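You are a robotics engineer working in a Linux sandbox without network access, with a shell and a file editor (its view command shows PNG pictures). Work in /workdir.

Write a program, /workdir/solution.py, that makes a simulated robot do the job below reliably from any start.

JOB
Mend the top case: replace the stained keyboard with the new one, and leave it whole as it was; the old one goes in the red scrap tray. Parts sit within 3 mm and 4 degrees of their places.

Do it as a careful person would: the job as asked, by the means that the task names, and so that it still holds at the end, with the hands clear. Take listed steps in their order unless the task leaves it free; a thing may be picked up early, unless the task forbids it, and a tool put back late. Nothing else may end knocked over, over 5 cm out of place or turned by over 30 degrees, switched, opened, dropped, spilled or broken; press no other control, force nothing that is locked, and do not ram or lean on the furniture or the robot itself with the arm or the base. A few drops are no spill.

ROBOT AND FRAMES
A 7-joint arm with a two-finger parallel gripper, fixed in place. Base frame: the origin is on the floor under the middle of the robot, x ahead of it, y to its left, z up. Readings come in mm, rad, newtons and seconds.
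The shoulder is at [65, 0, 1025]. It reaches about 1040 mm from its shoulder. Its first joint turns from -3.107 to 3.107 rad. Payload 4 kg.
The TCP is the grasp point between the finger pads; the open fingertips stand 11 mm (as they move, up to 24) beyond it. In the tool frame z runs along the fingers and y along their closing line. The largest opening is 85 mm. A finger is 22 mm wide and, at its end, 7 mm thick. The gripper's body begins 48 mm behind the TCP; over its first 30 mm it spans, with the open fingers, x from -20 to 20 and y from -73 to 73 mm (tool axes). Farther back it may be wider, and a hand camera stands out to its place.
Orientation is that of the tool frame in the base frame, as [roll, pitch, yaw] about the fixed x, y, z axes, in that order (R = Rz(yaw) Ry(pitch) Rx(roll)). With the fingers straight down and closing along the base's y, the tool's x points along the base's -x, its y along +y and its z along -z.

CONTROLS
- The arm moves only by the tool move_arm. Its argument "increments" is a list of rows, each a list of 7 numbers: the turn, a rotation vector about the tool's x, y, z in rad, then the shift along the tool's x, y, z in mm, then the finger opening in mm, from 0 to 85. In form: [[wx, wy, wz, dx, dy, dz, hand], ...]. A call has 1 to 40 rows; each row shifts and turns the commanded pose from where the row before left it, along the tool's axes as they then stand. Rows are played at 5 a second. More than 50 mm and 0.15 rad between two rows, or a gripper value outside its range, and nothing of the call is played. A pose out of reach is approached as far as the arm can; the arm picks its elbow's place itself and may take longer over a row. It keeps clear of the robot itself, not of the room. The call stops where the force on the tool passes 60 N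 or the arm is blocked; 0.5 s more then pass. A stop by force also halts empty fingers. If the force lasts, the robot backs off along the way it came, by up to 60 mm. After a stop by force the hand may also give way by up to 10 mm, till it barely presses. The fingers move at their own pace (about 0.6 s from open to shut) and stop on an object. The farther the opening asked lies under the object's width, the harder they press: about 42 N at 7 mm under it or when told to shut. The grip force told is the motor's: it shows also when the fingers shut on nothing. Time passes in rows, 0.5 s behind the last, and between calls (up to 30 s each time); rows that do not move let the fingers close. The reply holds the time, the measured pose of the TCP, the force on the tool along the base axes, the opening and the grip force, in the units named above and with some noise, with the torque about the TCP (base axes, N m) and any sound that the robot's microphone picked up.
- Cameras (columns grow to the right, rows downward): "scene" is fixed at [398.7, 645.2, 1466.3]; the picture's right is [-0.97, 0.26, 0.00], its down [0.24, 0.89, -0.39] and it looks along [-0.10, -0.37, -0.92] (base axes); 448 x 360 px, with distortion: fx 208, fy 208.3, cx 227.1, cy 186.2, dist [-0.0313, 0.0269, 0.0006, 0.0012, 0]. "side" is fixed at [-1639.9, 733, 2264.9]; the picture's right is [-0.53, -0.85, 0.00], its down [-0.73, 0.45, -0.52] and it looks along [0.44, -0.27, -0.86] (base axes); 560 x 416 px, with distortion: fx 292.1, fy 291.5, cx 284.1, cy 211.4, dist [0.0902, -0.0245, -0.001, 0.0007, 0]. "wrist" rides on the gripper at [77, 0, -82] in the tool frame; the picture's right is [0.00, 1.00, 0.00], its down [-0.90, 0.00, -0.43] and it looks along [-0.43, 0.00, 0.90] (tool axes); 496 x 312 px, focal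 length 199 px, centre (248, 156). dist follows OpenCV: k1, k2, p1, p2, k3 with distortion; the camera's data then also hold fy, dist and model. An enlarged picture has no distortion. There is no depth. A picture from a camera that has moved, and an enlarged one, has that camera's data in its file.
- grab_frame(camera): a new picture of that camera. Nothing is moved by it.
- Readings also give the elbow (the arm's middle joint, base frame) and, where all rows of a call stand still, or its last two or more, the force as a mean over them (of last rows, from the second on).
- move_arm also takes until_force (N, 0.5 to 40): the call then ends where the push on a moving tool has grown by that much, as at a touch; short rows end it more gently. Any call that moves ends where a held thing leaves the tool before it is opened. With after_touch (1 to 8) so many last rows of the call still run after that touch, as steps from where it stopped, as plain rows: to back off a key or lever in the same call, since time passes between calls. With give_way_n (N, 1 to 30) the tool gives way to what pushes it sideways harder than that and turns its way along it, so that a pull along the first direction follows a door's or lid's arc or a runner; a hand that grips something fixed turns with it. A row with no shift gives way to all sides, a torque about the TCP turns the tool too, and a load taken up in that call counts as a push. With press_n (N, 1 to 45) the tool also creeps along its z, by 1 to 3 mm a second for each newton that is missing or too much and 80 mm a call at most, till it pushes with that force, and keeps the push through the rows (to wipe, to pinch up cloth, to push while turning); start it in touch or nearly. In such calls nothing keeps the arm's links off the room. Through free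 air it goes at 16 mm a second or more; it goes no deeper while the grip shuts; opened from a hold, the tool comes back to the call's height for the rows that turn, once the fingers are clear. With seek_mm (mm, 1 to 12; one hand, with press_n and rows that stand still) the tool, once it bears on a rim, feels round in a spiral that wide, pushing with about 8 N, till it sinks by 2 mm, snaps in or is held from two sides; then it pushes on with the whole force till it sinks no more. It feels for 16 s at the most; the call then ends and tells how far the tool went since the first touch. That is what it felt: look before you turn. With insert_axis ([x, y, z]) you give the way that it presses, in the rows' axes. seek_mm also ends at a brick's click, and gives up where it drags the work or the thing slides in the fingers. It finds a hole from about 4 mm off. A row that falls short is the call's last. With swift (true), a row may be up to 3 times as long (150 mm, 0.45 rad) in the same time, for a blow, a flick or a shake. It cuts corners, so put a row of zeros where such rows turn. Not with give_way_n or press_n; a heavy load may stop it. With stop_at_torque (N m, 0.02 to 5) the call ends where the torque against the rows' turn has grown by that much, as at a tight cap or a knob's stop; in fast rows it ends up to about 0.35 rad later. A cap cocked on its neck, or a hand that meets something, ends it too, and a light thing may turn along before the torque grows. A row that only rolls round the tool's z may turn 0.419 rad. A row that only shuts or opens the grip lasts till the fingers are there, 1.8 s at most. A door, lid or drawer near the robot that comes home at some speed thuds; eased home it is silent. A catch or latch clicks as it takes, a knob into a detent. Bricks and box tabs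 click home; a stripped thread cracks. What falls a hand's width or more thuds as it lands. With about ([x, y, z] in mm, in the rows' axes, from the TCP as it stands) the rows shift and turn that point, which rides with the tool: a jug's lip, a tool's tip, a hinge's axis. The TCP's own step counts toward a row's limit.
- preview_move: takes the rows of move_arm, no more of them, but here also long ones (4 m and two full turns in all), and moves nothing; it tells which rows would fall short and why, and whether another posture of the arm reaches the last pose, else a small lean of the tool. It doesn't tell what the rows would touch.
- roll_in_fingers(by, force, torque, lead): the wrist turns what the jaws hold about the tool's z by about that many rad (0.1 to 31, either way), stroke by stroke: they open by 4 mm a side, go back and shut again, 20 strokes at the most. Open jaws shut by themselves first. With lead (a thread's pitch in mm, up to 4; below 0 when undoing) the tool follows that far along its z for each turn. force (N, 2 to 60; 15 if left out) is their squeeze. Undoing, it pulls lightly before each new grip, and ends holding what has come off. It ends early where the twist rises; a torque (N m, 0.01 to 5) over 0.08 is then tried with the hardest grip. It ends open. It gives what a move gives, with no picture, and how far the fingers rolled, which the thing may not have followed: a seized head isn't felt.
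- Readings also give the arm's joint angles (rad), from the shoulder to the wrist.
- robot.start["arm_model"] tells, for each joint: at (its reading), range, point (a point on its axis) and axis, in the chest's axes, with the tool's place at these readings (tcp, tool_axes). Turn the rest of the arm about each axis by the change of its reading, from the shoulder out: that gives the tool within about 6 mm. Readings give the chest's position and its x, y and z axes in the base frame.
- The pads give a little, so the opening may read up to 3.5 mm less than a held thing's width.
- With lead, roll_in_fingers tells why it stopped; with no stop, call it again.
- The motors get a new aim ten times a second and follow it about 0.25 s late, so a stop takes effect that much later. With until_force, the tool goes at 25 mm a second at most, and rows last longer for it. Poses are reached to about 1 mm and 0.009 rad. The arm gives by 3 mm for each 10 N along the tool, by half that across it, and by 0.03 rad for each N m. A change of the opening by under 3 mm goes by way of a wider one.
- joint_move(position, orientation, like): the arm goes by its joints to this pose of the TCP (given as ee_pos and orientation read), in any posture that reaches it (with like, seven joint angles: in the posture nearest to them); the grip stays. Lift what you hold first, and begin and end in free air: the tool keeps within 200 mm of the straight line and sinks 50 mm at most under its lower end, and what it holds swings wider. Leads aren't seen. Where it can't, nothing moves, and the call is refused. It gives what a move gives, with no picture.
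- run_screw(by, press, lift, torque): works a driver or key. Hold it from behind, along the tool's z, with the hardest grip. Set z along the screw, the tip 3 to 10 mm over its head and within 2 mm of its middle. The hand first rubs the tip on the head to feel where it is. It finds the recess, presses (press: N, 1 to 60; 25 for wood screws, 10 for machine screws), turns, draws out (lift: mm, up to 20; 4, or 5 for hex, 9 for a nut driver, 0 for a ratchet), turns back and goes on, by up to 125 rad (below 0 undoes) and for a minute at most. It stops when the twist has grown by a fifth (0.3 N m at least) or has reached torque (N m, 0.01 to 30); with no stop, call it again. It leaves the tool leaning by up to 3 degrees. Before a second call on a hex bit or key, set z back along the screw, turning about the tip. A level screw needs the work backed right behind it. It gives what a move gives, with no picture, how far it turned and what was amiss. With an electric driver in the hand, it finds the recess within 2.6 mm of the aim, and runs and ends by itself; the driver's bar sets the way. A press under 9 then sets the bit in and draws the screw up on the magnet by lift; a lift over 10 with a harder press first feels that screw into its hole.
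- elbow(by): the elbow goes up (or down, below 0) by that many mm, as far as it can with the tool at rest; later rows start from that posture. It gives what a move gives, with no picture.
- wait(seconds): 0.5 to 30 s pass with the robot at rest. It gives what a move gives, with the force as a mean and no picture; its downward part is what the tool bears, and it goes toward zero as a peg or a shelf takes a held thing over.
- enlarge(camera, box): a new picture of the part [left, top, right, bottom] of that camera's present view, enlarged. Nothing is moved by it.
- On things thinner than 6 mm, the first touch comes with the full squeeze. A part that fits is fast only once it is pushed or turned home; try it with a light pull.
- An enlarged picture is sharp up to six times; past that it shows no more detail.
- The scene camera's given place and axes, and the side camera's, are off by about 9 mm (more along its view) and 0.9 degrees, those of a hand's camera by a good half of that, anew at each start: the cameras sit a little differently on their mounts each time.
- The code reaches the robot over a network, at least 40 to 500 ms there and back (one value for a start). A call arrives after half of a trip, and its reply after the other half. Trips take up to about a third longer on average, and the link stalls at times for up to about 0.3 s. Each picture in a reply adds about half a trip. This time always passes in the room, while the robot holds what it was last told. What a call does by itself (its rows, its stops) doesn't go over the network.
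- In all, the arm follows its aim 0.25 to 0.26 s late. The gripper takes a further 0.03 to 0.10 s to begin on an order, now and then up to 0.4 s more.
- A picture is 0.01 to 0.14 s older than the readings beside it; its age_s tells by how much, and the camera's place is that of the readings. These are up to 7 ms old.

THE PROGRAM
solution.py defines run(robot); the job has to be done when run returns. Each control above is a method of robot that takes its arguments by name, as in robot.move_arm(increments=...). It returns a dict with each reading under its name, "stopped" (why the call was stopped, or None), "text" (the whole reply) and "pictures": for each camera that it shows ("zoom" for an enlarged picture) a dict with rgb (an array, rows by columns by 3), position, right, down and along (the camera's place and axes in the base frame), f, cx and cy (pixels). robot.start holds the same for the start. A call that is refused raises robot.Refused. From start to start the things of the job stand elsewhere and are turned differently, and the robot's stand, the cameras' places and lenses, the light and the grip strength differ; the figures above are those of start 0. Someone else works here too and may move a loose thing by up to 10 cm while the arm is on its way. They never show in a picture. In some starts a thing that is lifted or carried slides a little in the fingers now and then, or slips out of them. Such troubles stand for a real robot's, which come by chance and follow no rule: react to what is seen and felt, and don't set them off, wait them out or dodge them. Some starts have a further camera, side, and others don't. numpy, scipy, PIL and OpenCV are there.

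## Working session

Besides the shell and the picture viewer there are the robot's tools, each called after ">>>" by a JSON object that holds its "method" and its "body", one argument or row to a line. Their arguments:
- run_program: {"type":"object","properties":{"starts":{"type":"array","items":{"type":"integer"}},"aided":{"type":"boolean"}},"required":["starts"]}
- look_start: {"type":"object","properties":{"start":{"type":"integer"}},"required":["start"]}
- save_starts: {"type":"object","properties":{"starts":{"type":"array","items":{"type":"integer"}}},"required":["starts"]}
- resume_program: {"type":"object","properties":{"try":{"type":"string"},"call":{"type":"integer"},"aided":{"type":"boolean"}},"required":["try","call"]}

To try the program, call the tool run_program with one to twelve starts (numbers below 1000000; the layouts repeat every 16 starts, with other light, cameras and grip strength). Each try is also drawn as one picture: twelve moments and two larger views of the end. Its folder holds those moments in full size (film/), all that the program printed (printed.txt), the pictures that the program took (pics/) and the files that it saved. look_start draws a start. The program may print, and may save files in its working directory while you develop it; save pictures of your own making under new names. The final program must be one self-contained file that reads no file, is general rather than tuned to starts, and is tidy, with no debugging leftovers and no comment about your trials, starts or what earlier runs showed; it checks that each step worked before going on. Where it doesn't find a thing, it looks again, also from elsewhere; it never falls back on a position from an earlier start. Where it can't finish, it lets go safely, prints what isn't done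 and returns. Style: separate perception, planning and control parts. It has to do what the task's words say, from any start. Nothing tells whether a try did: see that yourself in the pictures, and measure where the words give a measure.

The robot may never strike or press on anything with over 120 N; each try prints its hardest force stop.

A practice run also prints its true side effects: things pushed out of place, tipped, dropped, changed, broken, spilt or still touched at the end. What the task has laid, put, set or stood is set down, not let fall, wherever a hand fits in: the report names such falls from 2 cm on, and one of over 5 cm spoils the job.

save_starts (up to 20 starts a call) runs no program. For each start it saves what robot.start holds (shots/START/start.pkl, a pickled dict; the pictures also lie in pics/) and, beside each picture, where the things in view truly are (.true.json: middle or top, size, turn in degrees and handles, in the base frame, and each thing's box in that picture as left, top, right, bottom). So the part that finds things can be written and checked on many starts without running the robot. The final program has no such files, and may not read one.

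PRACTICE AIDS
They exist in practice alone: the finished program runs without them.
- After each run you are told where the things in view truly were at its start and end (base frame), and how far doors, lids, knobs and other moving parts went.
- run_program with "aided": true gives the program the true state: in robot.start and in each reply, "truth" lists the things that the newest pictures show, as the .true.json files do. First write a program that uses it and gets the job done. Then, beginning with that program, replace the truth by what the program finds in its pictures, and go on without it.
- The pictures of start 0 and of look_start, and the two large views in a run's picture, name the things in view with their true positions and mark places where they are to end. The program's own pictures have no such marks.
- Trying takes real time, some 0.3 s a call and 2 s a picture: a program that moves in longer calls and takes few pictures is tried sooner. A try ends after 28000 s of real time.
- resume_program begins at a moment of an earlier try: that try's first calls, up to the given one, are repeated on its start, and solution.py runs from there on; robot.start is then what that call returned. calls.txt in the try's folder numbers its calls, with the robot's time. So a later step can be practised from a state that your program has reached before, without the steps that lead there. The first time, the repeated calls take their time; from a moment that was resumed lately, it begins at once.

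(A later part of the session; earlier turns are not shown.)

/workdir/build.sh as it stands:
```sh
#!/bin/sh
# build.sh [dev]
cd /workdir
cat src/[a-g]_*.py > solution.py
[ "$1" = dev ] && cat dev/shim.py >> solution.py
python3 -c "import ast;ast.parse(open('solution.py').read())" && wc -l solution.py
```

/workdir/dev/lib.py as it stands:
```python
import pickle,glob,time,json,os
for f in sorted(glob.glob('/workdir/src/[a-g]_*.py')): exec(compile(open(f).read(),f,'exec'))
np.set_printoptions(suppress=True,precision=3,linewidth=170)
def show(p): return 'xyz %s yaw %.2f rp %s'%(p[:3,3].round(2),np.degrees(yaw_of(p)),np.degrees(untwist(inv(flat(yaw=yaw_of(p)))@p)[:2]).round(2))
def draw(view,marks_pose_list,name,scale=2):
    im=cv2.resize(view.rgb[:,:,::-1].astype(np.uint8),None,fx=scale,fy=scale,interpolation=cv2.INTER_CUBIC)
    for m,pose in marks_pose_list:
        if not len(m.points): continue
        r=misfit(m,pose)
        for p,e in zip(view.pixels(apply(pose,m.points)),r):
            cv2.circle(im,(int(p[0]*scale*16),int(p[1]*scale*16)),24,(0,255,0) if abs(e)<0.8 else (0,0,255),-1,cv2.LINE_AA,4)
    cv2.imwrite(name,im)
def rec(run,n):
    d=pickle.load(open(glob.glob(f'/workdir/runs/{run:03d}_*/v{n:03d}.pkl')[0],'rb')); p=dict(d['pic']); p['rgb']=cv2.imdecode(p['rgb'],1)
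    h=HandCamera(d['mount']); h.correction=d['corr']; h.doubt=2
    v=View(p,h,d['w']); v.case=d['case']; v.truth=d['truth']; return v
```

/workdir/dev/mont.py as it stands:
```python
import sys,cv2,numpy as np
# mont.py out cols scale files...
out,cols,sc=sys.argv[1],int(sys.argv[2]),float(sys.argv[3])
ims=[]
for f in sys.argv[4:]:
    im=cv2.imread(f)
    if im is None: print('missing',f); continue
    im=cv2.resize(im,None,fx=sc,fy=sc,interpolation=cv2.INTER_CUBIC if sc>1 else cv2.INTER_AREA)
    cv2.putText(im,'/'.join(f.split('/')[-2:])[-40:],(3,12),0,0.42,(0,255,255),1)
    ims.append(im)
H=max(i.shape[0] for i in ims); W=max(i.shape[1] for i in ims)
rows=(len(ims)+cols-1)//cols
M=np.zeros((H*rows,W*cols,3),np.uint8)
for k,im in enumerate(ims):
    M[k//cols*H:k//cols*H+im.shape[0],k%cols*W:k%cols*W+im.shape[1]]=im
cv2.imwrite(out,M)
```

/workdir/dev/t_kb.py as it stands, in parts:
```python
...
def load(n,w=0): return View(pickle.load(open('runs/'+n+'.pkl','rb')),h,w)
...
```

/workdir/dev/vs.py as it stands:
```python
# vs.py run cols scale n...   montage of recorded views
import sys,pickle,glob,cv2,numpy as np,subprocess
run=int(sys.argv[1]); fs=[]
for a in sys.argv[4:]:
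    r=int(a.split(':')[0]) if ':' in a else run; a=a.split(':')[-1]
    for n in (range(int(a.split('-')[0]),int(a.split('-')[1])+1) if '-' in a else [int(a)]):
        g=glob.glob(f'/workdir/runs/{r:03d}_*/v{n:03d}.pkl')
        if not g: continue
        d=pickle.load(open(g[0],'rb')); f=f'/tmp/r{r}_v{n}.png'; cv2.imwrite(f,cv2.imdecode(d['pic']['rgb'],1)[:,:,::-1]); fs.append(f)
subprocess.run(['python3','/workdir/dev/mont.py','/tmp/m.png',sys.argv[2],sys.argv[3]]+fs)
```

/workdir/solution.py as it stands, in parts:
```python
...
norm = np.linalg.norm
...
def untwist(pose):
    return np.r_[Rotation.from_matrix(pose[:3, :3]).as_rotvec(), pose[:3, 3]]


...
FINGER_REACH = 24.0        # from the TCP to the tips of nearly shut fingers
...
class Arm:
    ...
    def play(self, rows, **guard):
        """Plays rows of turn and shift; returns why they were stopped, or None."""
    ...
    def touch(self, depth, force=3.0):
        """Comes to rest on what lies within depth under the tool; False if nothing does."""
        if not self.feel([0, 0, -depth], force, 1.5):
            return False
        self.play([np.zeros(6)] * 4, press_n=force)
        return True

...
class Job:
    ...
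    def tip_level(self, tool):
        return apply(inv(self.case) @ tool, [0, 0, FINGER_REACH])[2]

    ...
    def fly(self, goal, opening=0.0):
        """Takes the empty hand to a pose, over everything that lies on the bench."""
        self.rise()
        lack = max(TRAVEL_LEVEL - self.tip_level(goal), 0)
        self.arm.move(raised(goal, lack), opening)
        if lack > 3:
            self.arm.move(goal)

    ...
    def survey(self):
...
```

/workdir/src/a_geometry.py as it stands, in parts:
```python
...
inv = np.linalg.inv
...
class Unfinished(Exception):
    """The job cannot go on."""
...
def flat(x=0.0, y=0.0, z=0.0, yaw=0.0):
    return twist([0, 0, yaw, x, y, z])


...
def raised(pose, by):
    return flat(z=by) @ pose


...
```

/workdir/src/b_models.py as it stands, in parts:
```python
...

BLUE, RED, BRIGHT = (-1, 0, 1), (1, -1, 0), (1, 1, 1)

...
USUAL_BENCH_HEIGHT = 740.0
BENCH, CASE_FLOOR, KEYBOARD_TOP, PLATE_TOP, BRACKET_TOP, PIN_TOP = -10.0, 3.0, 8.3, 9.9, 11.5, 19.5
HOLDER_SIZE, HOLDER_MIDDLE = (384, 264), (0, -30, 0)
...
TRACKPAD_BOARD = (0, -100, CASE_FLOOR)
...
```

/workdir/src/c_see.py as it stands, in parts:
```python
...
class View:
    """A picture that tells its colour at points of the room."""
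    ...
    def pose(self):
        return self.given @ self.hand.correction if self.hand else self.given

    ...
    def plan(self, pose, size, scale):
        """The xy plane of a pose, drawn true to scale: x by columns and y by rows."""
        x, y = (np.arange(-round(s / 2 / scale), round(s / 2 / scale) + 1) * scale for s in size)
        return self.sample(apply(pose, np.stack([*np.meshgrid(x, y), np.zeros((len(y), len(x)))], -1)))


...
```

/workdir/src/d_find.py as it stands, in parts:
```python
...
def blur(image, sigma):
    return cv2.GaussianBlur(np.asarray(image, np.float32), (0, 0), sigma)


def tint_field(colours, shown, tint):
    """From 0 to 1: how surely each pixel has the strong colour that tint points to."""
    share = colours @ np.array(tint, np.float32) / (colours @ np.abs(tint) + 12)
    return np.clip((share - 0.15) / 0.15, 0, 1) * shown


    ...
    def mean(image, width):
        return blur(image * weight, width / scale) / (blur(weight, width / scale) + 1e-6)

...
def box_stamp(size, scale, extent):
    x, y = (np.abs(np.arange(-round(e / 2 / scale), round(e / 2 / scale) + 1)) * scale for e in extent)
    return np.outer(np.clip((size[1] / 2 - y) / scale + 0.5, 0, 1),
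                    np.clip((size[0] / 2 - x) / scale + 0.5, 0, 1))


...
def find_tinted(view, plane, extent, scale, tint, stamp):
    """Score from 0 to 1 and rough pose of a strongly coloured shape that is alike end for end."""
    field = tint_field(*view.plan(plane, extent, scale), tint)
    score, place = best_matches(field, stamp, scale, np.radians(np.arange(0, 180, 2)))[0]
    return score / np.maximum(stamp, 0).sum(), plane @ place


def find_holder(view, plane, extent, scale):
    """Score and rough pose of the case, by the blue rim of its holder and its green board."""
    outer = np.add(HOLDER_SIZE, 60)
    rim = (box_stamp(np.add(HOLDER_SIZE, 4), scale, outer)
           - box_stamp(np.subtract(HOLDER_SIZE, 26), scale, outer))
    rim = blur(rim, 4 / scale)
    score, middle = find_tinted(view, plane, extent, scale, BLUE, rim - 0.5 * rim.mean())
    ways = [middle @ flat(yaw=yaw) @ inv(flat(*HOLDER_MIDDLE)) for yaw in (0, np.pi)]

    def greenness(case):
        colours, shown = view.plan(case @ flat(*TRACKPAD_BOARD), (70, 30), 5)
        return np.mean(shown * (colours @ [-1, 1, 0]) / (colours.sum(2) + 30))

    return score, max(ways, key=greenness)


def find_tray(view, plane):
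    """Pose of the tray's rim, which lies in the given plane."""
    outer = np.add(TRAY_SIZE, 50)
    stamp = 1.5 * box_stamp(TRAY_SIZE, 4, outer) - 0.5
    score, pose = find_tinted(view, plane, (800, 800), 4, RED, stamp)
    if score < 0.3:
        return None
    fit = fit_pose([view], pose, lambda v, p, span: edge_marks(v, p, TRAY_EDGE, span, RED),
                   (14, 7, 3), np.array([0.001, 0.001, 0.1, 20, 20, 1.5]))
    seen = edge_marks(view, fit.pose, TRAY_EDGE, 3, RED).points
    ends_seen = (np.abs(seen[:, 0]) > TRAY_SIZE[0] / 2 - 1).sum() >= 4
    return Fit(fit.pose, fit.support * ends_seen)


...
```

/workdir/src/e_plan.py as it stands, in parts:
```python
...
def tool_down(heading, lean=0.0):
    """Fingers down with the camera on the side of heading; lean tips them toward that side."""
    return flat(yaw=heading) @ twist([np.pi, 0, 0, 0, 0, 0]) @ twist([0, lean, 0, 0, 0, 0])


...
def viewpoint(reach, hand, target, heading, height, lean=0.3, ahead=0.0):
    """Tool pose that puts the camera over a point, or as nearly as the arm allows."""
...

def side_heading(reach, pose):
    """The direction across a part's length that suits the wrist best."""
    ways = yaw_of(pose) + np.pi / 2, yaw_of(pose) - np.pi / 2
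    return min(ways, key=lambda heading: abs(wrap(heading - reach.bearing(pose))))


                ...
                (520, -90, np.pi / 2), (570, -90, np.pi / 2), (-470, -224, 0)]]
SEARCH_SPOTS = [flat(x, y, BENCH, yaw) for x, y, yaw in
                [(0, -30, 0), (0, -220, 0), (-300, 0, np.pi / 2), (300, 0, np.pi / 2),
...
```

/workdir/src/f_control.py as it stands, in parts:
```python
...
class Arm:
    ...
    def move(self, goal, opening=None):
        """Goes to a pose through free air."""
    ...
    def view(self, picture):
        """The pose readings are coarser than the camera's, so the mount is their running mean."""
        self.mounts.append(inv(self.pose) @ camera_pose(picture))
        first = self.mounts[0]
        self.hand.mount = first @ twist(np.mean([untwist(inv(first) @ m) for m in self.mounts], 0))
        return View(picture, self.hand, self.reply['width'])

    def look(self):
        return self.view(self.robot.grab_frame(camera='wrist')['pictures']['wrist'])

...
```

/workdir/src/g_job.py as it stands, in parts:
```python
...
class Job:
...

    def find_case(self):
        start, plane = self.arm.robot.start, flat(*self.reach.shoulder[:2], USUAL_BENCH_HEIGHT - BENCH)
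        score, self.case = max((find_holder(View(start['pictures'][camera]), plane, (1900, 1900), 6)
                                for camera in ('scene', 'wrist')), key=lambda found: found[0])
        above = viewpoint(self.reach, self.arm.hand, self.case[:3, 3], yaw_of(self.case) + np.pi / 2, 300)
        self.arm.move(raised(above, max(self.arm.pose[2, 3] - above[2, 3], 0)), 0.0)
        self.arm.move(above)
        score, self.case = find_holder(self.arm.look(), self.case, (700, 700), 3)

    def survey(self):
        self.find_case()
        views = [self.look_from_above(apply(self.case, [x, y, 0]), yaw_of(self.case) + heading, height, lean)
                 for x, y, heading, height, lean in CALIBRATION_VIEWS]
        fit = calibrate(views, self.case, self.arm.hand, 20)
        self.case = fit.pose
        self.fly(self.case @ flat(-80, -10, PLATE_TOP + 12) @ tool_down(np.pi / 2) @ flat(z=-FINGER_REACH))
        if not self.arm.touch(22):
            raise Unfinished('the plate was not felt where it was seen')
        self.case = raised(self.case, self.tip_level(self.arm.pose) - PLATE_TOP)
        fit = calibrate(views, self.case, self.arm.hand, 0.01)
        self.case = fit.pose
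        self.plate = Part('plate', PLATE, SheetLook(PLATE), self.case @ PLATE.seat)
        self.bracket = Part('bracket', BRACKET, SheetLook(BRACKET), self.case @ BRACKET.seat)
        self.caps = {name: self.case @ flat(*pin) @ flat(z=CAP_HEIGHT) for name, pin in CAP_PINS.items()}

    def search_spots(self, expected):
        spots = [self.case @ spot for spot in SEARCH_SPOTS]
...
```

View /tmp/m.png

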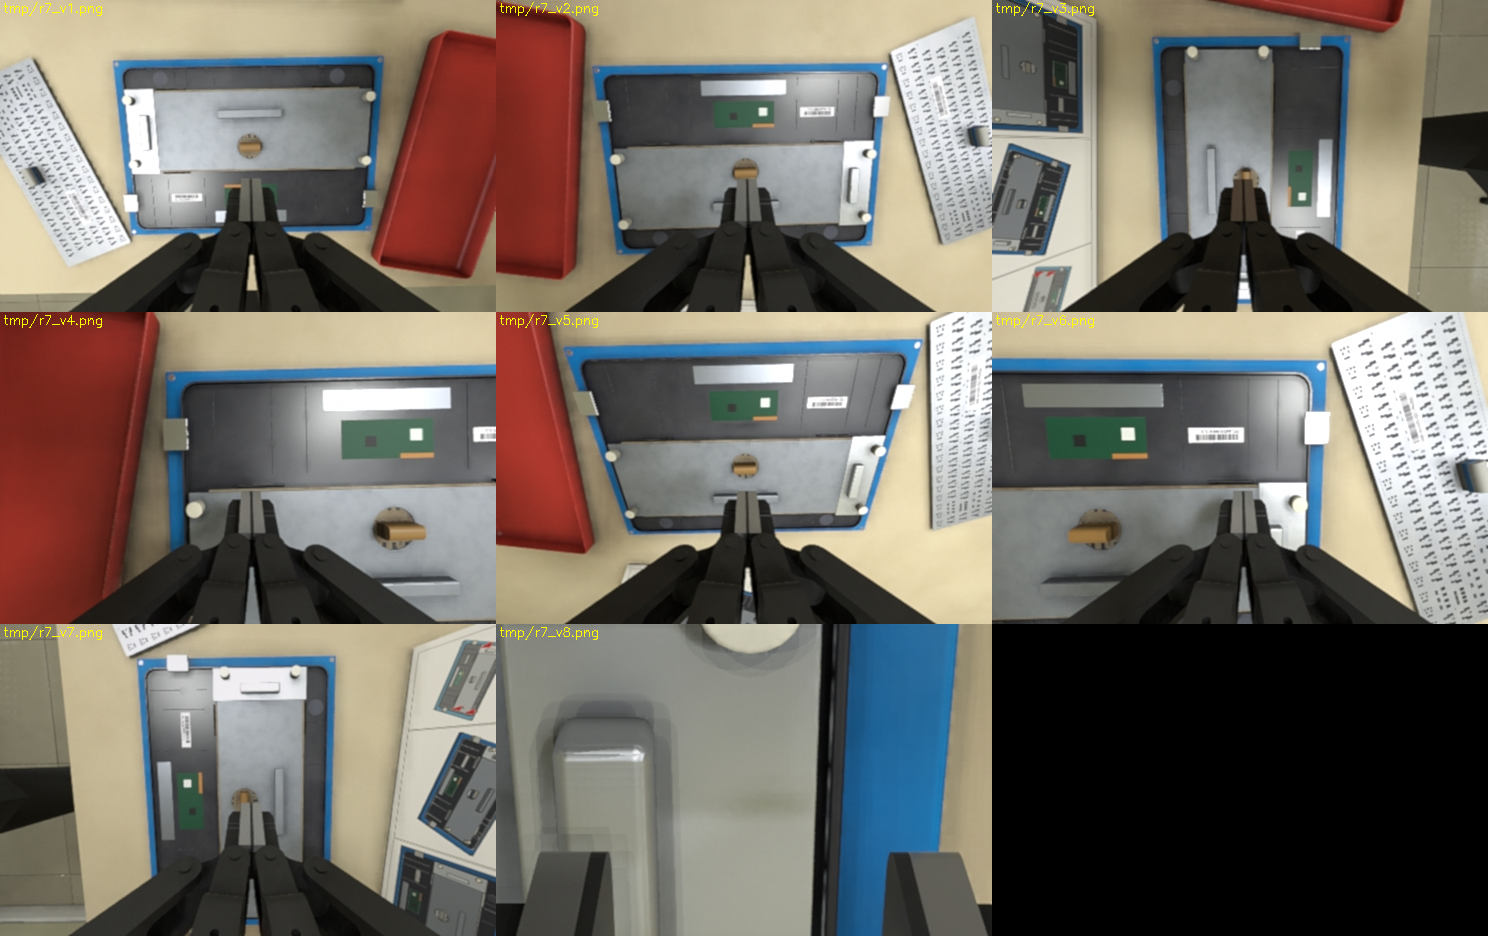

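```bash
cd /workdir && cat > dev/sub.py <<'EOF'
def sub(f,a,b,n=1):
    f='/workdir/'+f; s=open(f).read(); assert a in s,(f,a); open(f,'w').write(s.replace(a,b,n))
def between(f,a,b,new):
    """replace from the start of a up to (not including) b"""
    f='/workdir/'+f; s=open(f).read(); i=s.index(a); j=s.index(b,i+len(a)) if b else len(s); open(f,'w').write(s[:i]+new+s[j:])
EOF
python3 - <<'EOF'
exec(open('/workdir/dev/sub.py').read())
between('src/d_find.py','def find_holder','def find_tray','''def find_holder(view, plane, extent, scale):
    """Score and rough pose of the holder, by its blue rim."""
    outer = np.add(HOLDER_SIZE, 60)
    rim = (box_stamp(np.add(HOLDER_SIZE, 4), scale, outer)
           - box_stamp(np.subtract(HOLDER_SIZE, 26), scale, outer))
    rim = blur(rim, 4 / scale)
    return find_tinted(view, plane, extent, scale, BLUE, rim - 0.5 * rim.mean())


def case_in(holder, views):
    """Pose of the case, whose green board tells which way round it lies in the holder."""
    def greenness(case):
        patches = [view.plan(case @ flat(*TRACKPAD_BOARD), (70, 30), 5) for view in views]
        return sum(tint_field(colours, shown, GREEN).sum() for colours, shown in patches)

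    return max((holder @ flat(yaw=yaw) @ inv(flat(*HOLDER_MIDDLE)) for yaw in (0, np.pi)),
               key=greenness)


''')
sub('src/b_models.py','BLUE, RED, BRIGHT = (-1, 0, 1), (1, -1, 0), (1, 1, 1)','BLUE, RED, GREEN = (-1, 0, 1), (1, -1, 0), (-1, 1, 0)')
between('src/g_job.py','    def find_case','    def survey','''    def find_case(self):
        """Finds the case roughly: in the first pictures, or else by looking round from up high."""
        arm, start = self.arm, self.arm.robot.start
        plane = flat(*self.reach.shoulder[:2], USUAL_BENCH_HEIGHT - BENCH)
        height = arm.pose[2, 3]
        for bearing in [None, *SCAN_BEARINGS]:
            if bearing is None:
                views = [View(start['pictures'][camera]) for camera in ('scene', 'wrist')]
            else:
                arm.move(scan_pose(self.reach, bearing, height), 0.0)
                views = [arm.look()]
            score, holder = max((find_holder(view, plane, (1900, 1900), 6) for view in views),
                                key=lambda found: found[0])
            if score < 0.2:
                continue
            above = viewpoint(self.reach, arm.hand, holder[:3, 3], side_heading(self.reach, holder), 320)
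            arm.move(raised(above, max(height - above[2, 3], 0)), 0.0)
            arm.move(above)
            views.append(arm.look())
            score, holder = find_holder(views[-1], holder, (700, 700), 3)
            if score > 0.25:
                return case_in(holder, views)
            arm.move(raised(above, max(height - above[2, 3], 0)))
        raise Unfinished('the case was not found')

''')
sub('src/g_job.py','        self.find_case()\n','        self.case = self.find_case()\n')
sub('src/e_plan.py','def side_heading','''def scan_pose(reach, bearing, height):
    return flat(*reach.shoulder[:2], height, bearing) @ flat(420) @ tool_down(0, 0.5)


def side_heading''')
sub('src/e_plan.py','SEARCH_SPOTS =','SCAN_BEARINGS = [1.2, 0.6, 0.0, -0.6, -1.2]\nSEARCH_SPOTS =')
EOF
cat > dev/t_find.py <<'EOF'
exec(open('/workdir/dev/lib.py').read())
for s in range(16):
    d=pickle.load(open(f'shots/{s}/start.pkl','rb'))
    T=[t for f in glob.glob(f'shots/{s}/pics/*.true.json') for t in json.load(open(f))['things']]
    pl=[t for t in T if t['name']=='backing plate'][0]
    case=flat(*pl['centre'][:2],750,np.radians(pl['yaw']))
    out=[]
    for c in ('scene','wrist'):
        v=View(d['pictures'][c])
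        for k in (case,case@flat(0,-60,0,np.pi)):
            col,sh=v.plan(k@flat(*TRACKPAD_BOARD),(70,30),5); out.append('%5.1f'%tint_field(col,sh,GREEN).sum())
    print(s,out)
EOF
python3 dev/t_find.py; ./build.sh dev
```

```text
0 [' 22.2', '  0.0', ' 51.3', '  0.0']
1 [' 34.5', '  0.0', ' 37.4', '  0.0']
2 [' 19.8', '  0.0', ' 61.0', '  0.0']
3 [' 45.6', '  0.0', ' 12.6', '  0.0']
4 [' 26.8', '  0.0', '  8.5', '  0.0']
5 ['  3.7', '  0.0', ' 44.4', '  0.0']
6 [' 28.8', '  0.0', ' 43.2', '  0.0']
7 [' 45.9', '  0.0', ' 29.3', '  0.0']
8 [' 29.8', '  0.0', ' 49.2', '  0.0']
9 [' 32.8', '  0.0', ' 63.1', '  0.0']
10 [' 32.3', '  0.0', ' 55.7', '  0.0']
11 ['  1.5', '  0.0', ' 49.0', '  0.0']
12 [' 26.9', '  0.0', ' 15.0', '  0.0']
13 ['  1.9', '  0.0', '  6.6', '  0.0']
14 ['  5.0', '  0.0', ' 36.3', '  0.0']
15 [' 27.1', '  0.0', '  1.4', '  0.0']
1224 solution.py
```

>>> {"method": "run_program", "body": {
  "starts": [2],
  "aided": true
}}

```text
start 2: the program ran to its end; ended at 240 s after 172 calls; force stops 0; side effects: none; picture: runs/008_start2/film.png
truly, at the start (base frame, mm): new keyboard middle [192.0, 685.0, 751.0], turned -113.0 degrees; backing plate middle [449.0, 506.0, 764.0], turned -45.0 degrees; steel bracket middle [341.0, 614.0, 765.0], turned -45.0 degrees; retaining cap middle [534.0, 359.0, 766.0], turned -45.0 degrees; retaining cap middle [596.0, 421.0, 766.0], turned -45.0 degrees; stained keyboard middle [449.0, 506.0, 764.0], turned -45.0 degrees; red scrap tray top [624.0, 252.0, 744.0], turned -55.0 degrees
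truly, at the end (base frame, mm): new keyboard middle [192.0, 685.0, 751.0], turned -113.0 degrees; backing plate middle [449.0, 506.0, 764.0], turned -45.0 degrees; steel bracket middle [436.0, 346.0, 759.0], turned 45.0 degrees; retaining cap middle [315.0, 526.0, 758.0], turned -45.0 degrees; stained keyboard middle [449.0, 506.0, 764.0], turned -45.0 degrees; red scrap tray top [624.0, 252.0, 744.0], turned -55.0 degrees; brown mailer right inner wall middle [-111.0, 895.0, 741.0], turned to 0.0 degrees (shut 90.0, open 0.0); address label middle [102.0, 895.0, 815.0], turned -45.0 degrees; brown mailer right wall top middle [-135.0, 919.0, 741.0], turned to 0.0 degrees (shut 90.0, open 0.0); brown mailer right front ear middle [-230.0, 884.0, 741.0], turned to -0.0 degrees (shut 90.0, open 0.0); brown mailer right outer wall middle [-159.0, 944.0, 741.0], turned to 0.0 degrees (shut 90.0, open 0.0); label feeder middle [121.0, 913.0, 777.0], turned -45.0 degrees; brown mailer right back ear middle [-100.0, 1014.0, 741.0], turned to 0.0 degrees (shut 90.0, open 0.0); brown mailer front wall middle [-317.0, 970.0, 741.0], turned to 0.0 degrees (shut 90.0, open 0.0)
truly, parts that move: brown mailer right inner wall turns from 90 (shut) to 0 (open) degrees: 0 at the start, 0 to 0 on the way, 0 at the end; brown mailer right wall top turns from 90 (shut) to 0 (open) degrees: 0 at the start, 0 to 0 on the way, 0 at the end; brown mailer right front ear turns from 90 (shut) to 0 (open) degrees: -0 at the start, -0 to -0 on the way, -0 at the end; brown mailer right outer wall turns from 90 (shut) to 0 (open) degrees: 0 at the start, 0 to 0 on the way, 0 at the end; brown mailer right back ear turns from 90 (shut) to 0 (open) degrees: 0 at the start, 0 to 0 on the way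, 0 at the end; brown mailer front wall turns from 90 (shut) to 0 (open) degrees: 0 at the start, 0 to 0 on the way, 0 at the end
74 {'until_force': 15} tip [-146.29   -0.18   33.6 ] F [-0.5, 0.0, 0.1] w 12.0  
  v15 pick bracket True [-153.     0.    10.9] y90.00 rp[0. 0.]
  v16 gauge bracket True sup 1.00 handle [ 0.48 -0.46 24.9 ] x [1000.   -1.   -2.] y [   -1. -1000.    -0.] | true-est xy [ 0.4 -0.6] yaw -0.1 tilt 0 z [781.0, 792.0]
  v17 gauge bracket True sup 1.00 handle [ 0.46 -0.51 25.1 ] x [1000.    1.   -6.] y [    1. -1000.    -0.] | true-est xy [ 0.2 -0.2] yaw -0.1 tilt 0 z [781.0, 792.0]
  v18 gauge bracket True sup 0.85 handle [ 0.18 -0.22 24.55] x [1000.   -5.   12.] y [   -5. -1000.    -1.] | true-est xy [-0.5  0.4] yaw -0.1 tilt 0 z [779.0, 791.0]
      #144 t189 {'until_force': 4} tip [ 104.59 -116.32   18.  ] F [-1.2, 0.0, 0.1] w 12.0  
      #151 t197 {'until_force': 4} tip [ 104.43 -114.66    6.11] F [0.5, -0.3, 0.5] w 12.0 stopped in row 9: the force on the tool changed by as much a 
  lower bracket 0.95 [-0.24 -1.12  0.95] y0.02 rp[-0.06 -0.46]
  v19 recognise 0.79 [ 103.69 -122.47    5.53] y179.80 rp[-0.15 -0.68]
  located bracket [ 103.69 -122.47    5.53] y179.80 rp[-0.15 -0.68] | true-est xy [0.9 0.1] yaw 0.2 tilt 0 z [753.0, 764.0]
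  grasp (array([ 0.,  0., -1.]), array([-1.,  0.,  0.]), '[   0.  -224.    -8.4] y0.00 rp[0. 0.]')
  v20 plain False [   0.  -224.    -8.4] y0.00 rp[0. 0.]
  grasp (array([ 0.,  0., -1.]), array([-1.,  0.,  0.]), '[  40.  -224.    -8.4] y0.00 rp[0. 0.]')
  v21 plain False [  40.  -224.    -8.4] y0.00 rp[0. 0.]
  grasp (array([ 0.,  0., -1.]), array([-1.,  0.,  0.]), '[ -40.  -224.    -8.4] y0.00 rp[0. 0.]')
  v22 plain False [ -40.  -224.    -8.4] y0.00 rp[0. 0.]
  grasp (array([ 0.,  0., -1.]), array([-1.,  0.,  0.]), '[  80.  -224.    -8.4] y0.00 rp[0. 0.]')
  v23 plain False [  80.  -224.    -8.4] y0.00 rp[0. 0.]
  grasp (array([ 0.,  0., -1.]), array([-1.,  0.,  0.]), '[ -80.  -224.    -8.4] y0.00 rp[0. 0.]')
  v24 plain False [ -80.  -224.    -8.4] y0.00 rp[0. 0.]
  grasp (array([ 0., -0., -1.]), array([1., 0., 0.]), '[520.  -90.   -8.4] y90.00 rp[0. 0.]')
  v25 plain False [520.  -90.   -8.4] y90.00 rp[0. 0.]
  grasp (array([ 0., -0., -1.]), array([1., 0., 0.]), '[570.  -90.   -8.4] y90.00 rp[0. 0.]')
  v26 plain False [570.  -90.   -8.4] y90.00 rp[0. 0.]
  grasp (array([ 0.,  0., -1.]), array([-1.,  0.,  0.]), '[-470.  -224.    -8.4] y0.00 rp[0. 0.]')
  v27 plain False [-470.  -224.    -8.4] y0.00 rp[0. 0.]
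Not done: remove_plate Unfinished('there is no free place for the plate')
END clock 240.1 calls 172 views 27 cpu 13
```

```bash
cd /workdir && head -70 runs/008_start2/printed.txt | cut -c1-190; python3 dev/vs.py 8 4 1 8-27
```

```text
  holder 0.58 [431.2 490.8 750. ] y134.00 rp[0. 0.]
  holder 0.39 [425.2 484.8 750. ] y136.00 rp[0. 0.]
  holder 0.50 [431.13 486.56 750.  ] y134.00 rp[0. 0.]
  cal [448.21 505.8  748.97] y-44.95 rp[0. 0.] sup 0.97 corr [-1.95  3.3  -0.7 ] [-2.49  2.2   4.45] | true-est xy [0.8 0.2] yaw -0.0 tilt 0 z [758.0, 770.0]
      #18 t38 {'until_force': 3.0} tip [-79.51  -9.97  10.83] F [0.2, -0.5, 0.1] w 0.0 stopped in row 10: the force on the tool changed by as much  
      #19 t39 {'press_n': 3.0} tip [-79.51  -9.82  10.73] F [-0.5, -0.74, 2.46] w 0.0  
  cal [448.23 505.79 749.8 ] y-44.96 rp[0. 0.] sup 0.98 corr [-2.46  3.3  -0.78] [-2.47  2.11  3.69] | true-est xy [0.8 0.2] yaw -0.0 tilt 0 z [758.0, 770.0]
near right cap [ 0.47 -1.32 -0.  ] 0.5
      #29 t51 {'until_force': 4} tip [164.25 -45.84  11.4 ] F [0.4, 0.6, 0.1] w 28.1  
      #37 t60 {'until_force': 30} tip [163.84 -45.56  25.7 ] F [-0.2, 0.4, -0.4] w 12.4  ['heard: pop']
      #42 t67 {'until_force': 3} tip [107.48 -82.72   4.2 ] F [-0.2, 0.5, 0.2] w 12.4 stopped in row 12: the force on the tool changed by as much  
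near right cap rests at [-0.47 -0.62 -0.6 ] False
far right cap [ 0.45 -1.02  0.  ] 0.5
      #54 t80 {'until_force': 4} tip [164.16  42.66  11.6 ] F [-0.6, -0.2, 1.0] w 27.5  
      #57 t84 {'until_force': 30} tip [164.44  43.65  26.7 ] F [0.3, 1.3, -0.4] w 12.4  ['heard: pop']
      #62 t92 {'until_force': 3} tip [146.4  -80.93   4.2 ] F [0.5, 0.2, -0.1] w 12.4 stopped in row 12: the force on the tool changed by as much  
far right cap rests at [ 0.39  0.97 -0.6 ] False
far left cap [-0.05 -0.81 -0.01] 0.75
      #73 t105 {'until_force': 4} tip [-163.92   42.96   12.6 ] F [-0.1, 0.3, 0.2] w 27.5  
      #81 t114 {'until_force': 30} tip [-163.71   43.22   27.5 ] F [0.1, 0.0, -0.1] w 12.6  ['heard: pop']
      #91 t127 {'until_force': 3} tip [-146.31  -80.84    5.  ] F [0.1, 0.4, 1.2] w 12.6 stopped in row 12: the force on the tool changed by as much  
far left cap rests at [-0.38  0.74 -0.5 ] False
near left cap [-0.06 -0.93 -0.02] 0.65
      #99 t135 {'until_force': 4} tip [-164.33  -45.45   13.  ] F [-0.2, -0.6, 0.1] w 27.9  
      #106 t143 {'until_force': 30} tip [-163.55  -45.02   27.  ] F [0.3, -0.4, -1.4] w 12.2  ['heard: pop']
      #116 t154 {'until_force': 3} tip [-108.21  -81.62    4.1 ] F [-1.7, -0.1, 0.6] w 12.2 stopped in row 12: the force on the tool changed by as much  
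near left cap rests at [-0.18  0.14 -0.8 ] False
  grasp (array([ 0., -0., -1.]), array([1., 0., 0.]), '[ 104.  -123.     4.6] y180.00 rp[0. 0.]')
      #123 t163 {'until_force': 4} tip [-146.     -0.18   17.3 ] F [0.0, 0.8, 1.0] w 27.8  
      #124 t165 {'until_force': 3.0} tip [-146.22   -0.39   11.1 ] F [-0.3, -0.5, 1.2] w 27.8 stopped in row 8: the force on the tool changed by as much a 
      #125 t166 {'press_n': 3.0} tip [-146.24   -0.25   10.9 ] F [-0.63, -1.1, 2.8] w 27.8  
      #131 t173 {'until_force': 15} tip [-146.57   -0.04   24.1 ] F [0.3, 0.1, 0.2] w 12.0  
      #132 t174 {'until_force': 15} tip [-146.29   -0.18   33.6 ] F [-0.5, 0.0, 0.1] w 12.0  
  v15 pick bracket True [-153.     0.    10.9] y90.00 rp[0. 0.]
  v16 gauge bracket True sup 1.00 handle [ 0.48 -0.46 24.9 ] x [1000.   -1.   -2.] y [   -1. -1000.    -0.] | true-est xy [ 0.4 -0.6] yaw -0.1 tilt 0 z [781.0, 792.0]
  v17 gauge bracket True sup 1.00 handle [ 0.46 -0.51 25.1 ] x [1000.    1.   -6.] y [    1. -1000.    -0.] | true-est xy [ 0.2 -0.2] yaw -0.1 tilt 0 z [781.0, 792.0]
  v18 gauge bracket True sup 0.85 handle [ 0.18 -0.22 24.55] x [1000.   -5.   12.] y [   -5. -1000.    -1.] | true-est xy [-0.5  0.4] yaw -0.1 tilt 0 z [779.0, 791.0]
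      #144 t189 {'until_force': 4} tip [ 104.59 -116.32   18.  ] F [-1.2, 0.0, 0.1] w 12.0  
      #151 t197 {'until_force': 4} tip [ 104.43 -114.66    6.11] F [0.5, -0.3, 0.5] w 12.0 stopped in row 9: the force on the tool changed by as much a 
  lower bracket 0.95 [-0.24 -1.12  0.95] y0.02 rp[-0.06 -0.46]
  v19 recognise 0.79 [ 103.69 -122.47    5.53] y179.80 rp[-0.15 -0.68]
  located bracket [ 103.69 -122.47    5.53] y179.80 rp[-0.15 -0.68] | true-est xy [0.9 0.1] yaw 0.2 tilt 0 z [753.0, 764.0]
  grasp (array([ 0.,  0., -1.]), array([-1.,  0.,  0.]), '[   0.  -224.    -8.4] y0.00 rp[0. 0.]')
  v20 plain False [   0.  -224.    -8.4] y0.00 rp[0. 0.]
  grasp (array([ 0.,  0., -1.]), array([-1.,  0.,  0.]), '[  40.  -224.    -8.4] y0.00 rp[0. 0.]')
  v21 plain False [  40.  -224.    -8.4] y0.00 rp[0. 0.]
  grasp (array([ 0.,  0., -1.]), array([-1.,  0.,  0.]), '[ -40.  -224.    -8.4] y0.00 rp[0. 0.]')
  v22 plain False [ -40.  -224.    -8.4] y0.00 rp[0. 0.]
  grasp (array([ 0.,  0., -1.]), array([-1.,  0.,  0.]), '[  80.  -224.    -8.4] y0.00 rp[0. 0.]')
  v23 plain False [  80.  -224.    -8.4] y0.00 rp[0. 0.]
  grasp (array([ 0.,  0., -1.]), array([-1.,  0.,  0.]), '[ -80.  -224.    -8.4] y0.00 rp[0. 0.]')
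  v24 plain False [ -80.  -224.    -8.4] y0.00 rp[0. 0.]
  grasp (array([ 0., -0., -1.]), array([1., 0., 0.]), '[520.  -90.   -8.4] y90.00 rp[0. 0.]')
  v25 plain False [520.  -90.   -8.4] y90.00 rp[0. 0.]
  grasp (array([ 0., -0., -1.]), array([1., 0., 0.]), '[570.  -90.   -8.4] y90.00 rp[0. 0.]')
  v26 plain False [570.  -90.   -8.4] y90.00 rp[0. 0.]
  grasp (array([ 0.,  0., -1.]), array([-1.,  0.,  0.]), '[-470.  -224.    -8.4] y0.00 rp[0. 0.]')
  v27 plain False [-470.  -224.    -8.4] y0.00 rp[0. 0.]
Not done: remove_plate Unfinished('there is no free place for the plate')
END clock 240.1 calls 172 views 27 cpu 13
```

View /tmp/m.png

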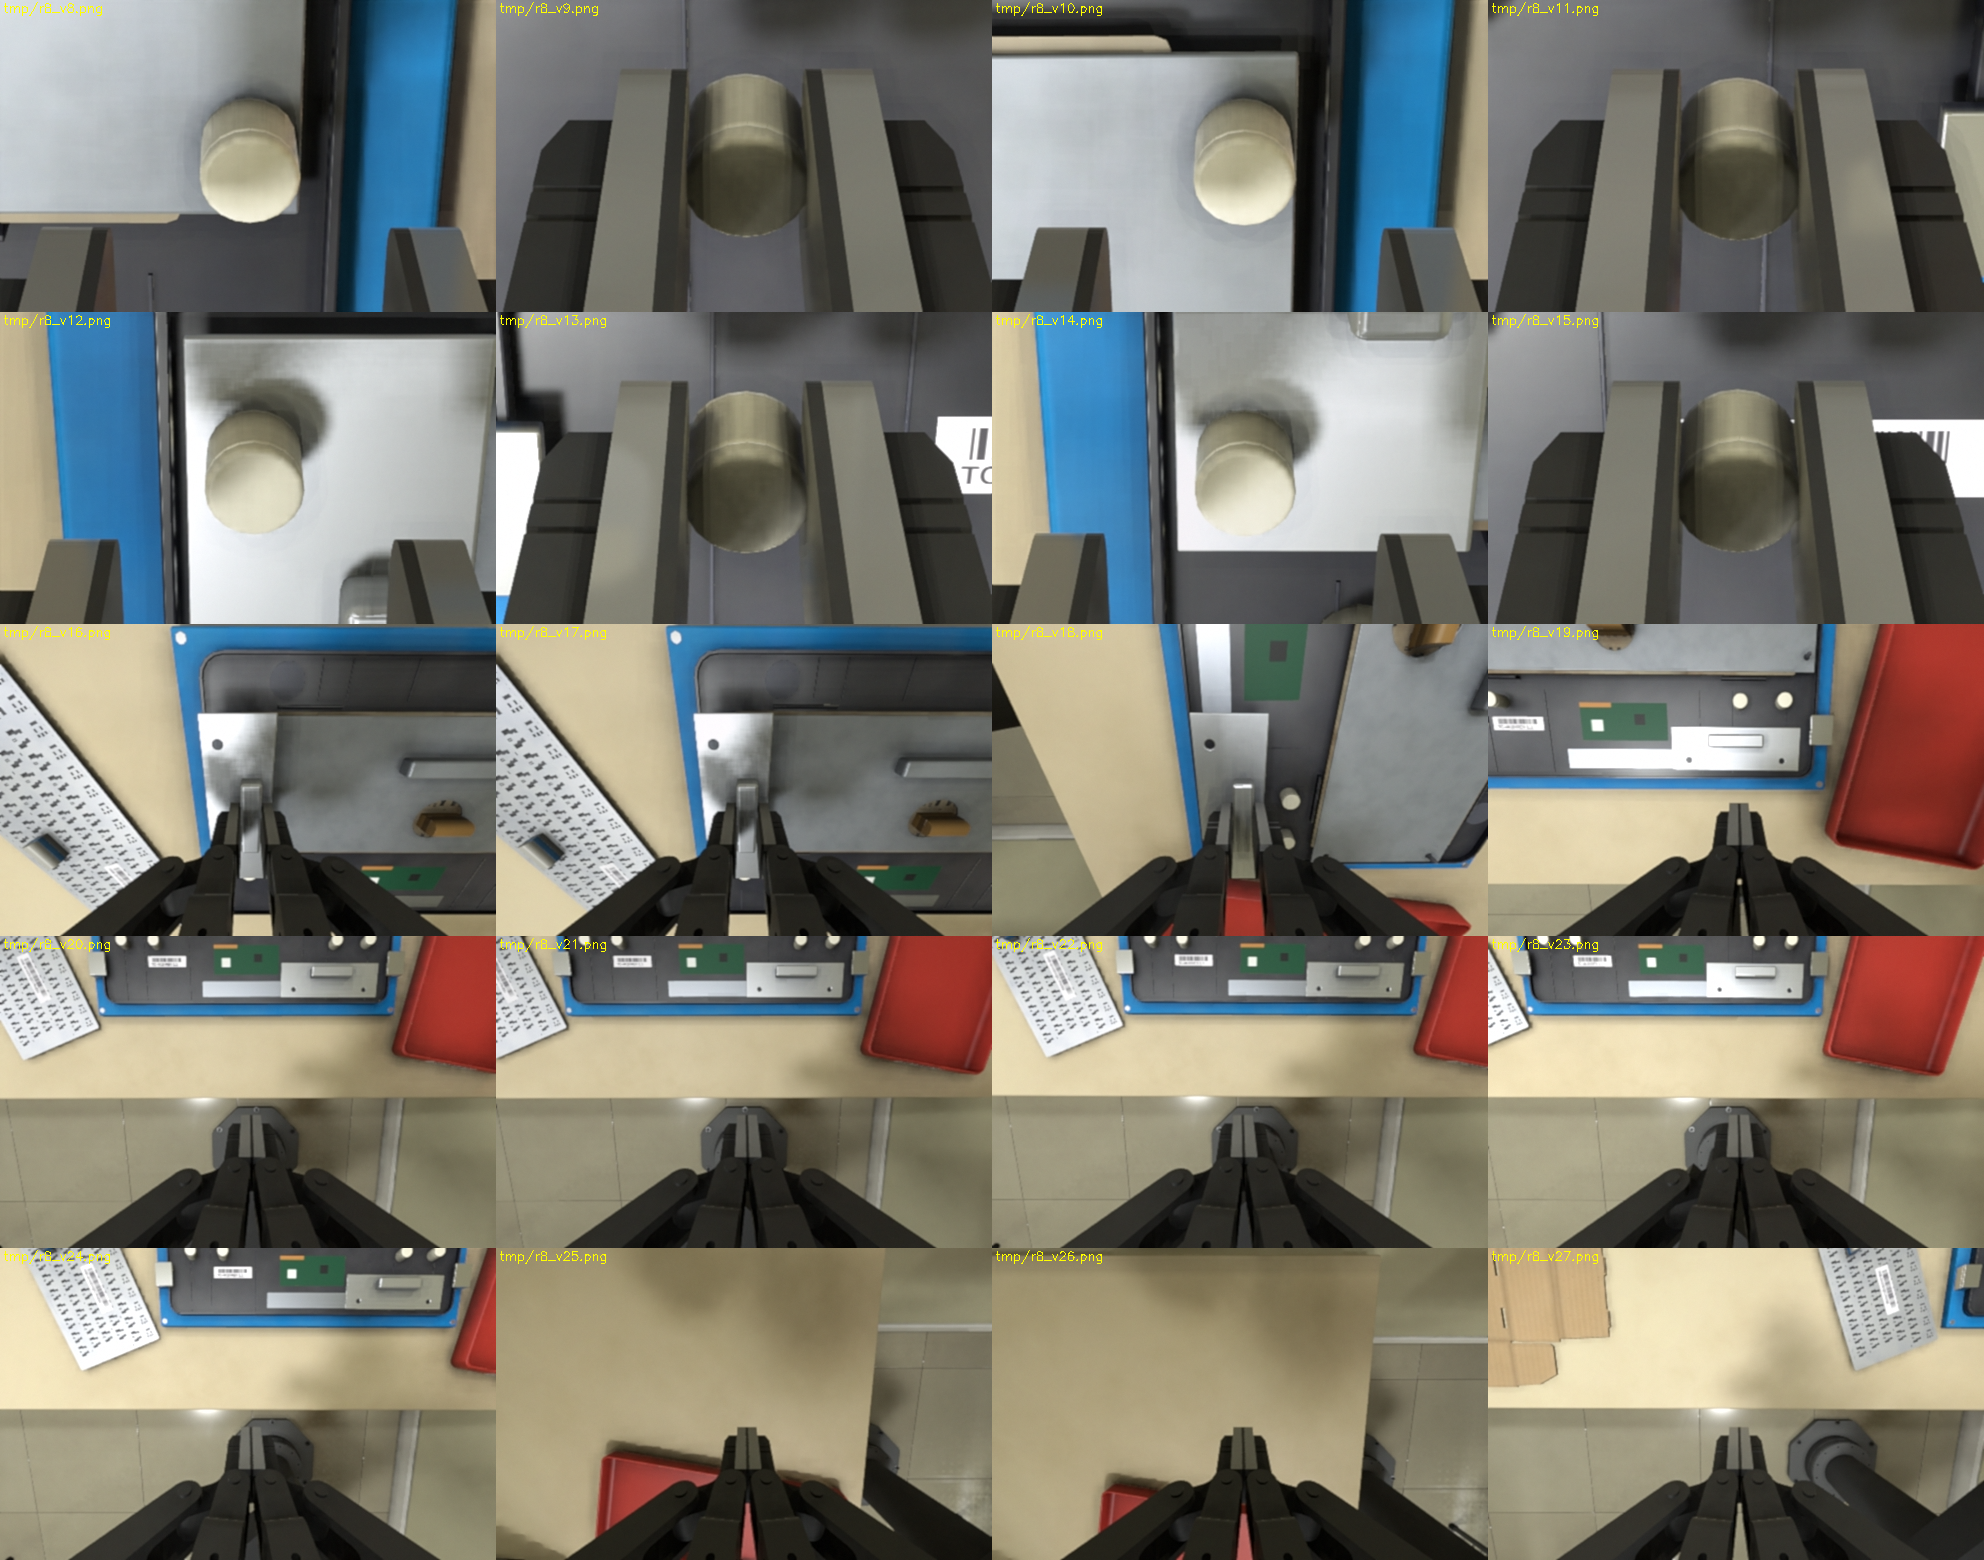

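```bash
cd /workdir && sed -n 150,185p runs/008_start2/calls.txt | cut -c1-260; cat > /tmp/e.py <<'EOF'
exec(open('/workdir/dev/lib.py').read())
ims=[]
for s in range(16):
    d=pickle.load(open(f'shots/{s}/start.pkl','rb'))
    T=[t for f in glob.glob(f'shots/{s}/pics/*.true.json') for t in json.load(open(f))['things']]
    pl=[t for t in T if t['name']=='backing plate'][0]
    case=flat(*pl['centre'][:2],740,np.radians(pl['yaw']))
    col,sh=View(d['pictures']['scene']).plan(case,(1400,800),3)
    im=np.ascontiguousarray(np.clip(col*sh[...,None],0,255).astype(np.uint8)[::-1,:,::-1])
    cv2.rectangle(im,(233-57,133+56),(233+57,133+93),(0,255,0),1); cv2.imwrite(f'/tmp/s{s}.png',im)
EOF
python3 /tmp/e.py; python3 dev/mont.py /tmp/m.png 4 1 $(for i in $(seq 0 15); do echo /tmp/s$i.png; done)
```

```text
150 194.8 s move_arm
151 197.2 s move_arm
152 198.5 s move_arm
153 199.5 s move_arm
154 200.6 s move_arm
155 205.6 s move_arm
156 205.6 s grab_frame
157 218.2 s move_arm
158 218.2 s grab_frame
159 219.5 s move_arm
160 219.5 s grab_frame
161 221.3 s move_arm
162 221.4 s grab_frame
163 223.2 s move_arm
164 223.2 s grab_frame
165 225.7 s move_arm
166 225.8 s grab_frame
167 230.8 s move_arm
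168 230.8 s grab_frame
169 232.0 s move_arm
170 232.1 s grab_frame
171 240.1 s move_arm
172 240.2 s grab_frame
```

View /tmp/m.png

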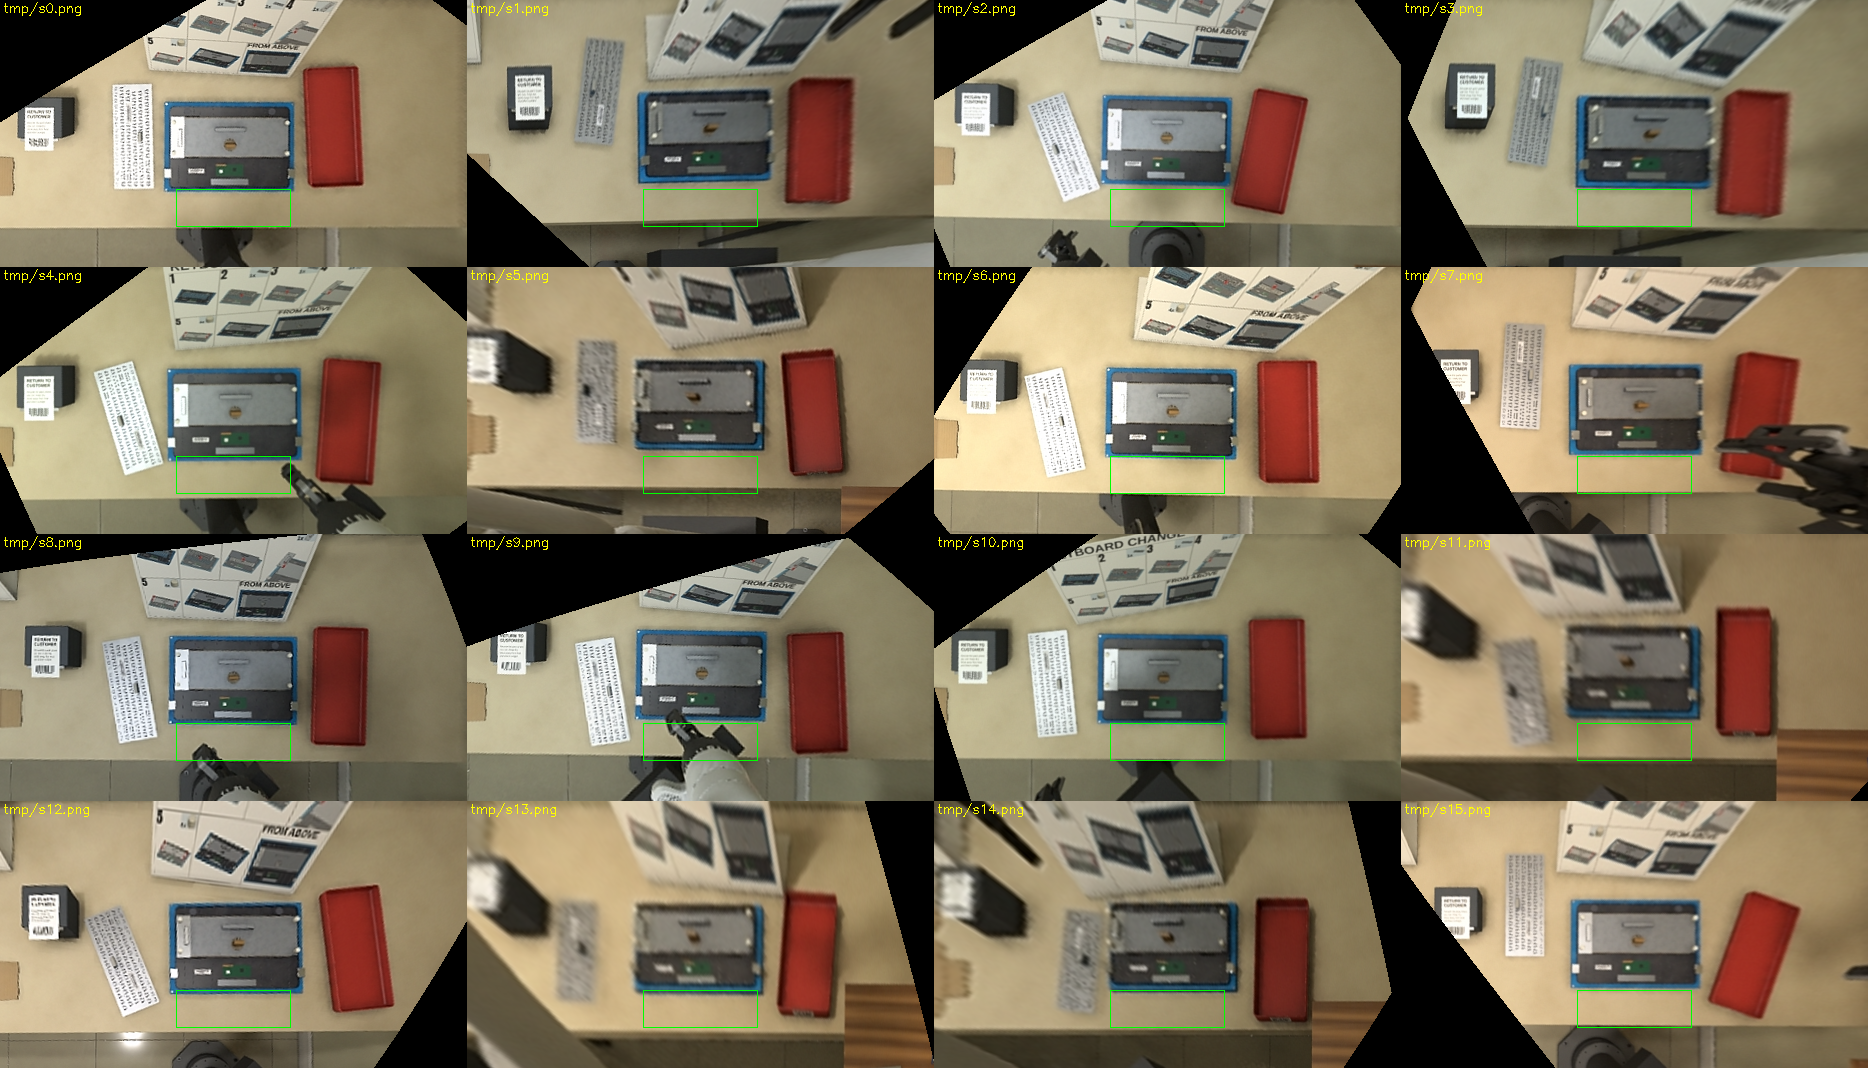

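```bash
cd /workdir && cat > dev/x1.py <<'EOF'

def _run(robot):
    job = Job(robot); job.survey(); arm = job.arm
    def tool(x,y,z,h=np.pi/2): return job.case @ flat(x,y,z) @ tool_down(h) @ flat(z=-FINGER_REACH)
    for name,p,w in [('plate',(-80,-10,10),0),('plate',(80,-10,10),0),('plate open',(80,-10,10),28),('plate 12',(80,-10,10),12),('cap nr',(164,-44,21),0),('cap fr',(164,44,21),0),('cap fl',(-164,44,23),0),('cap nl',(-164,-44,23),0),
                   ('bracket',(-163,0,12),0),('floor',(120,-90,3),0),('bar',(0,-135,4),0),('board',(-15,-100,4),0),('rear',(0,74,3),0),('wall',(0,-152,8),0),('clip',(187,-115,12),0),('bench',(0,-200,-10),0)]:
        job.fly(tool(p[0],p[1],p[2]+8),w); r=arm.touch(16); print(name,r,round(job.tip_level(arm.pose),2))
    for base in [(164,44,40),(-164,-44,40)]:
      job.fly(tool(*base))
      for ax in (3,4,5,2):
        p0=arm.pose; c=0; out=[]
        st=0.4 if ax>2 else 0.002
        for s in [1]*5+[-1]*10+[1]*5:
            row=np.zeros(6); row[ax]=s*st; c+=s*st; arm.play([row,np.zeros(6)])
            d=untwist(inv(p0)@arm.pose); k=1 if ax>2 else 1000
            out.append('%.1f:%.1f(%.1f)'%(c*k,d[ax]*k,norm(np.delete(d[3:],ax-3)) if ax>2 else norm(d[3:])))
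        print('axis',ax,' '.join(out))
      p0=arm.pose; c=0
      for s in [-1]*6+[1]*6+[-1]*6:
          arm.play([[0,0,0,0,0,-s*1.0]]*2+[np.zeros(6)]); c-=2*s
          d=untwist(inv(p0)@arm.pose); print('   z',c,d[3:].round(1),(d[:3]*1000).round(),arm.reply['joint angles'])
EOF
./build.sh dev; cat dev/x1.py >> solution.py
```

```text
1224 solution.py
```

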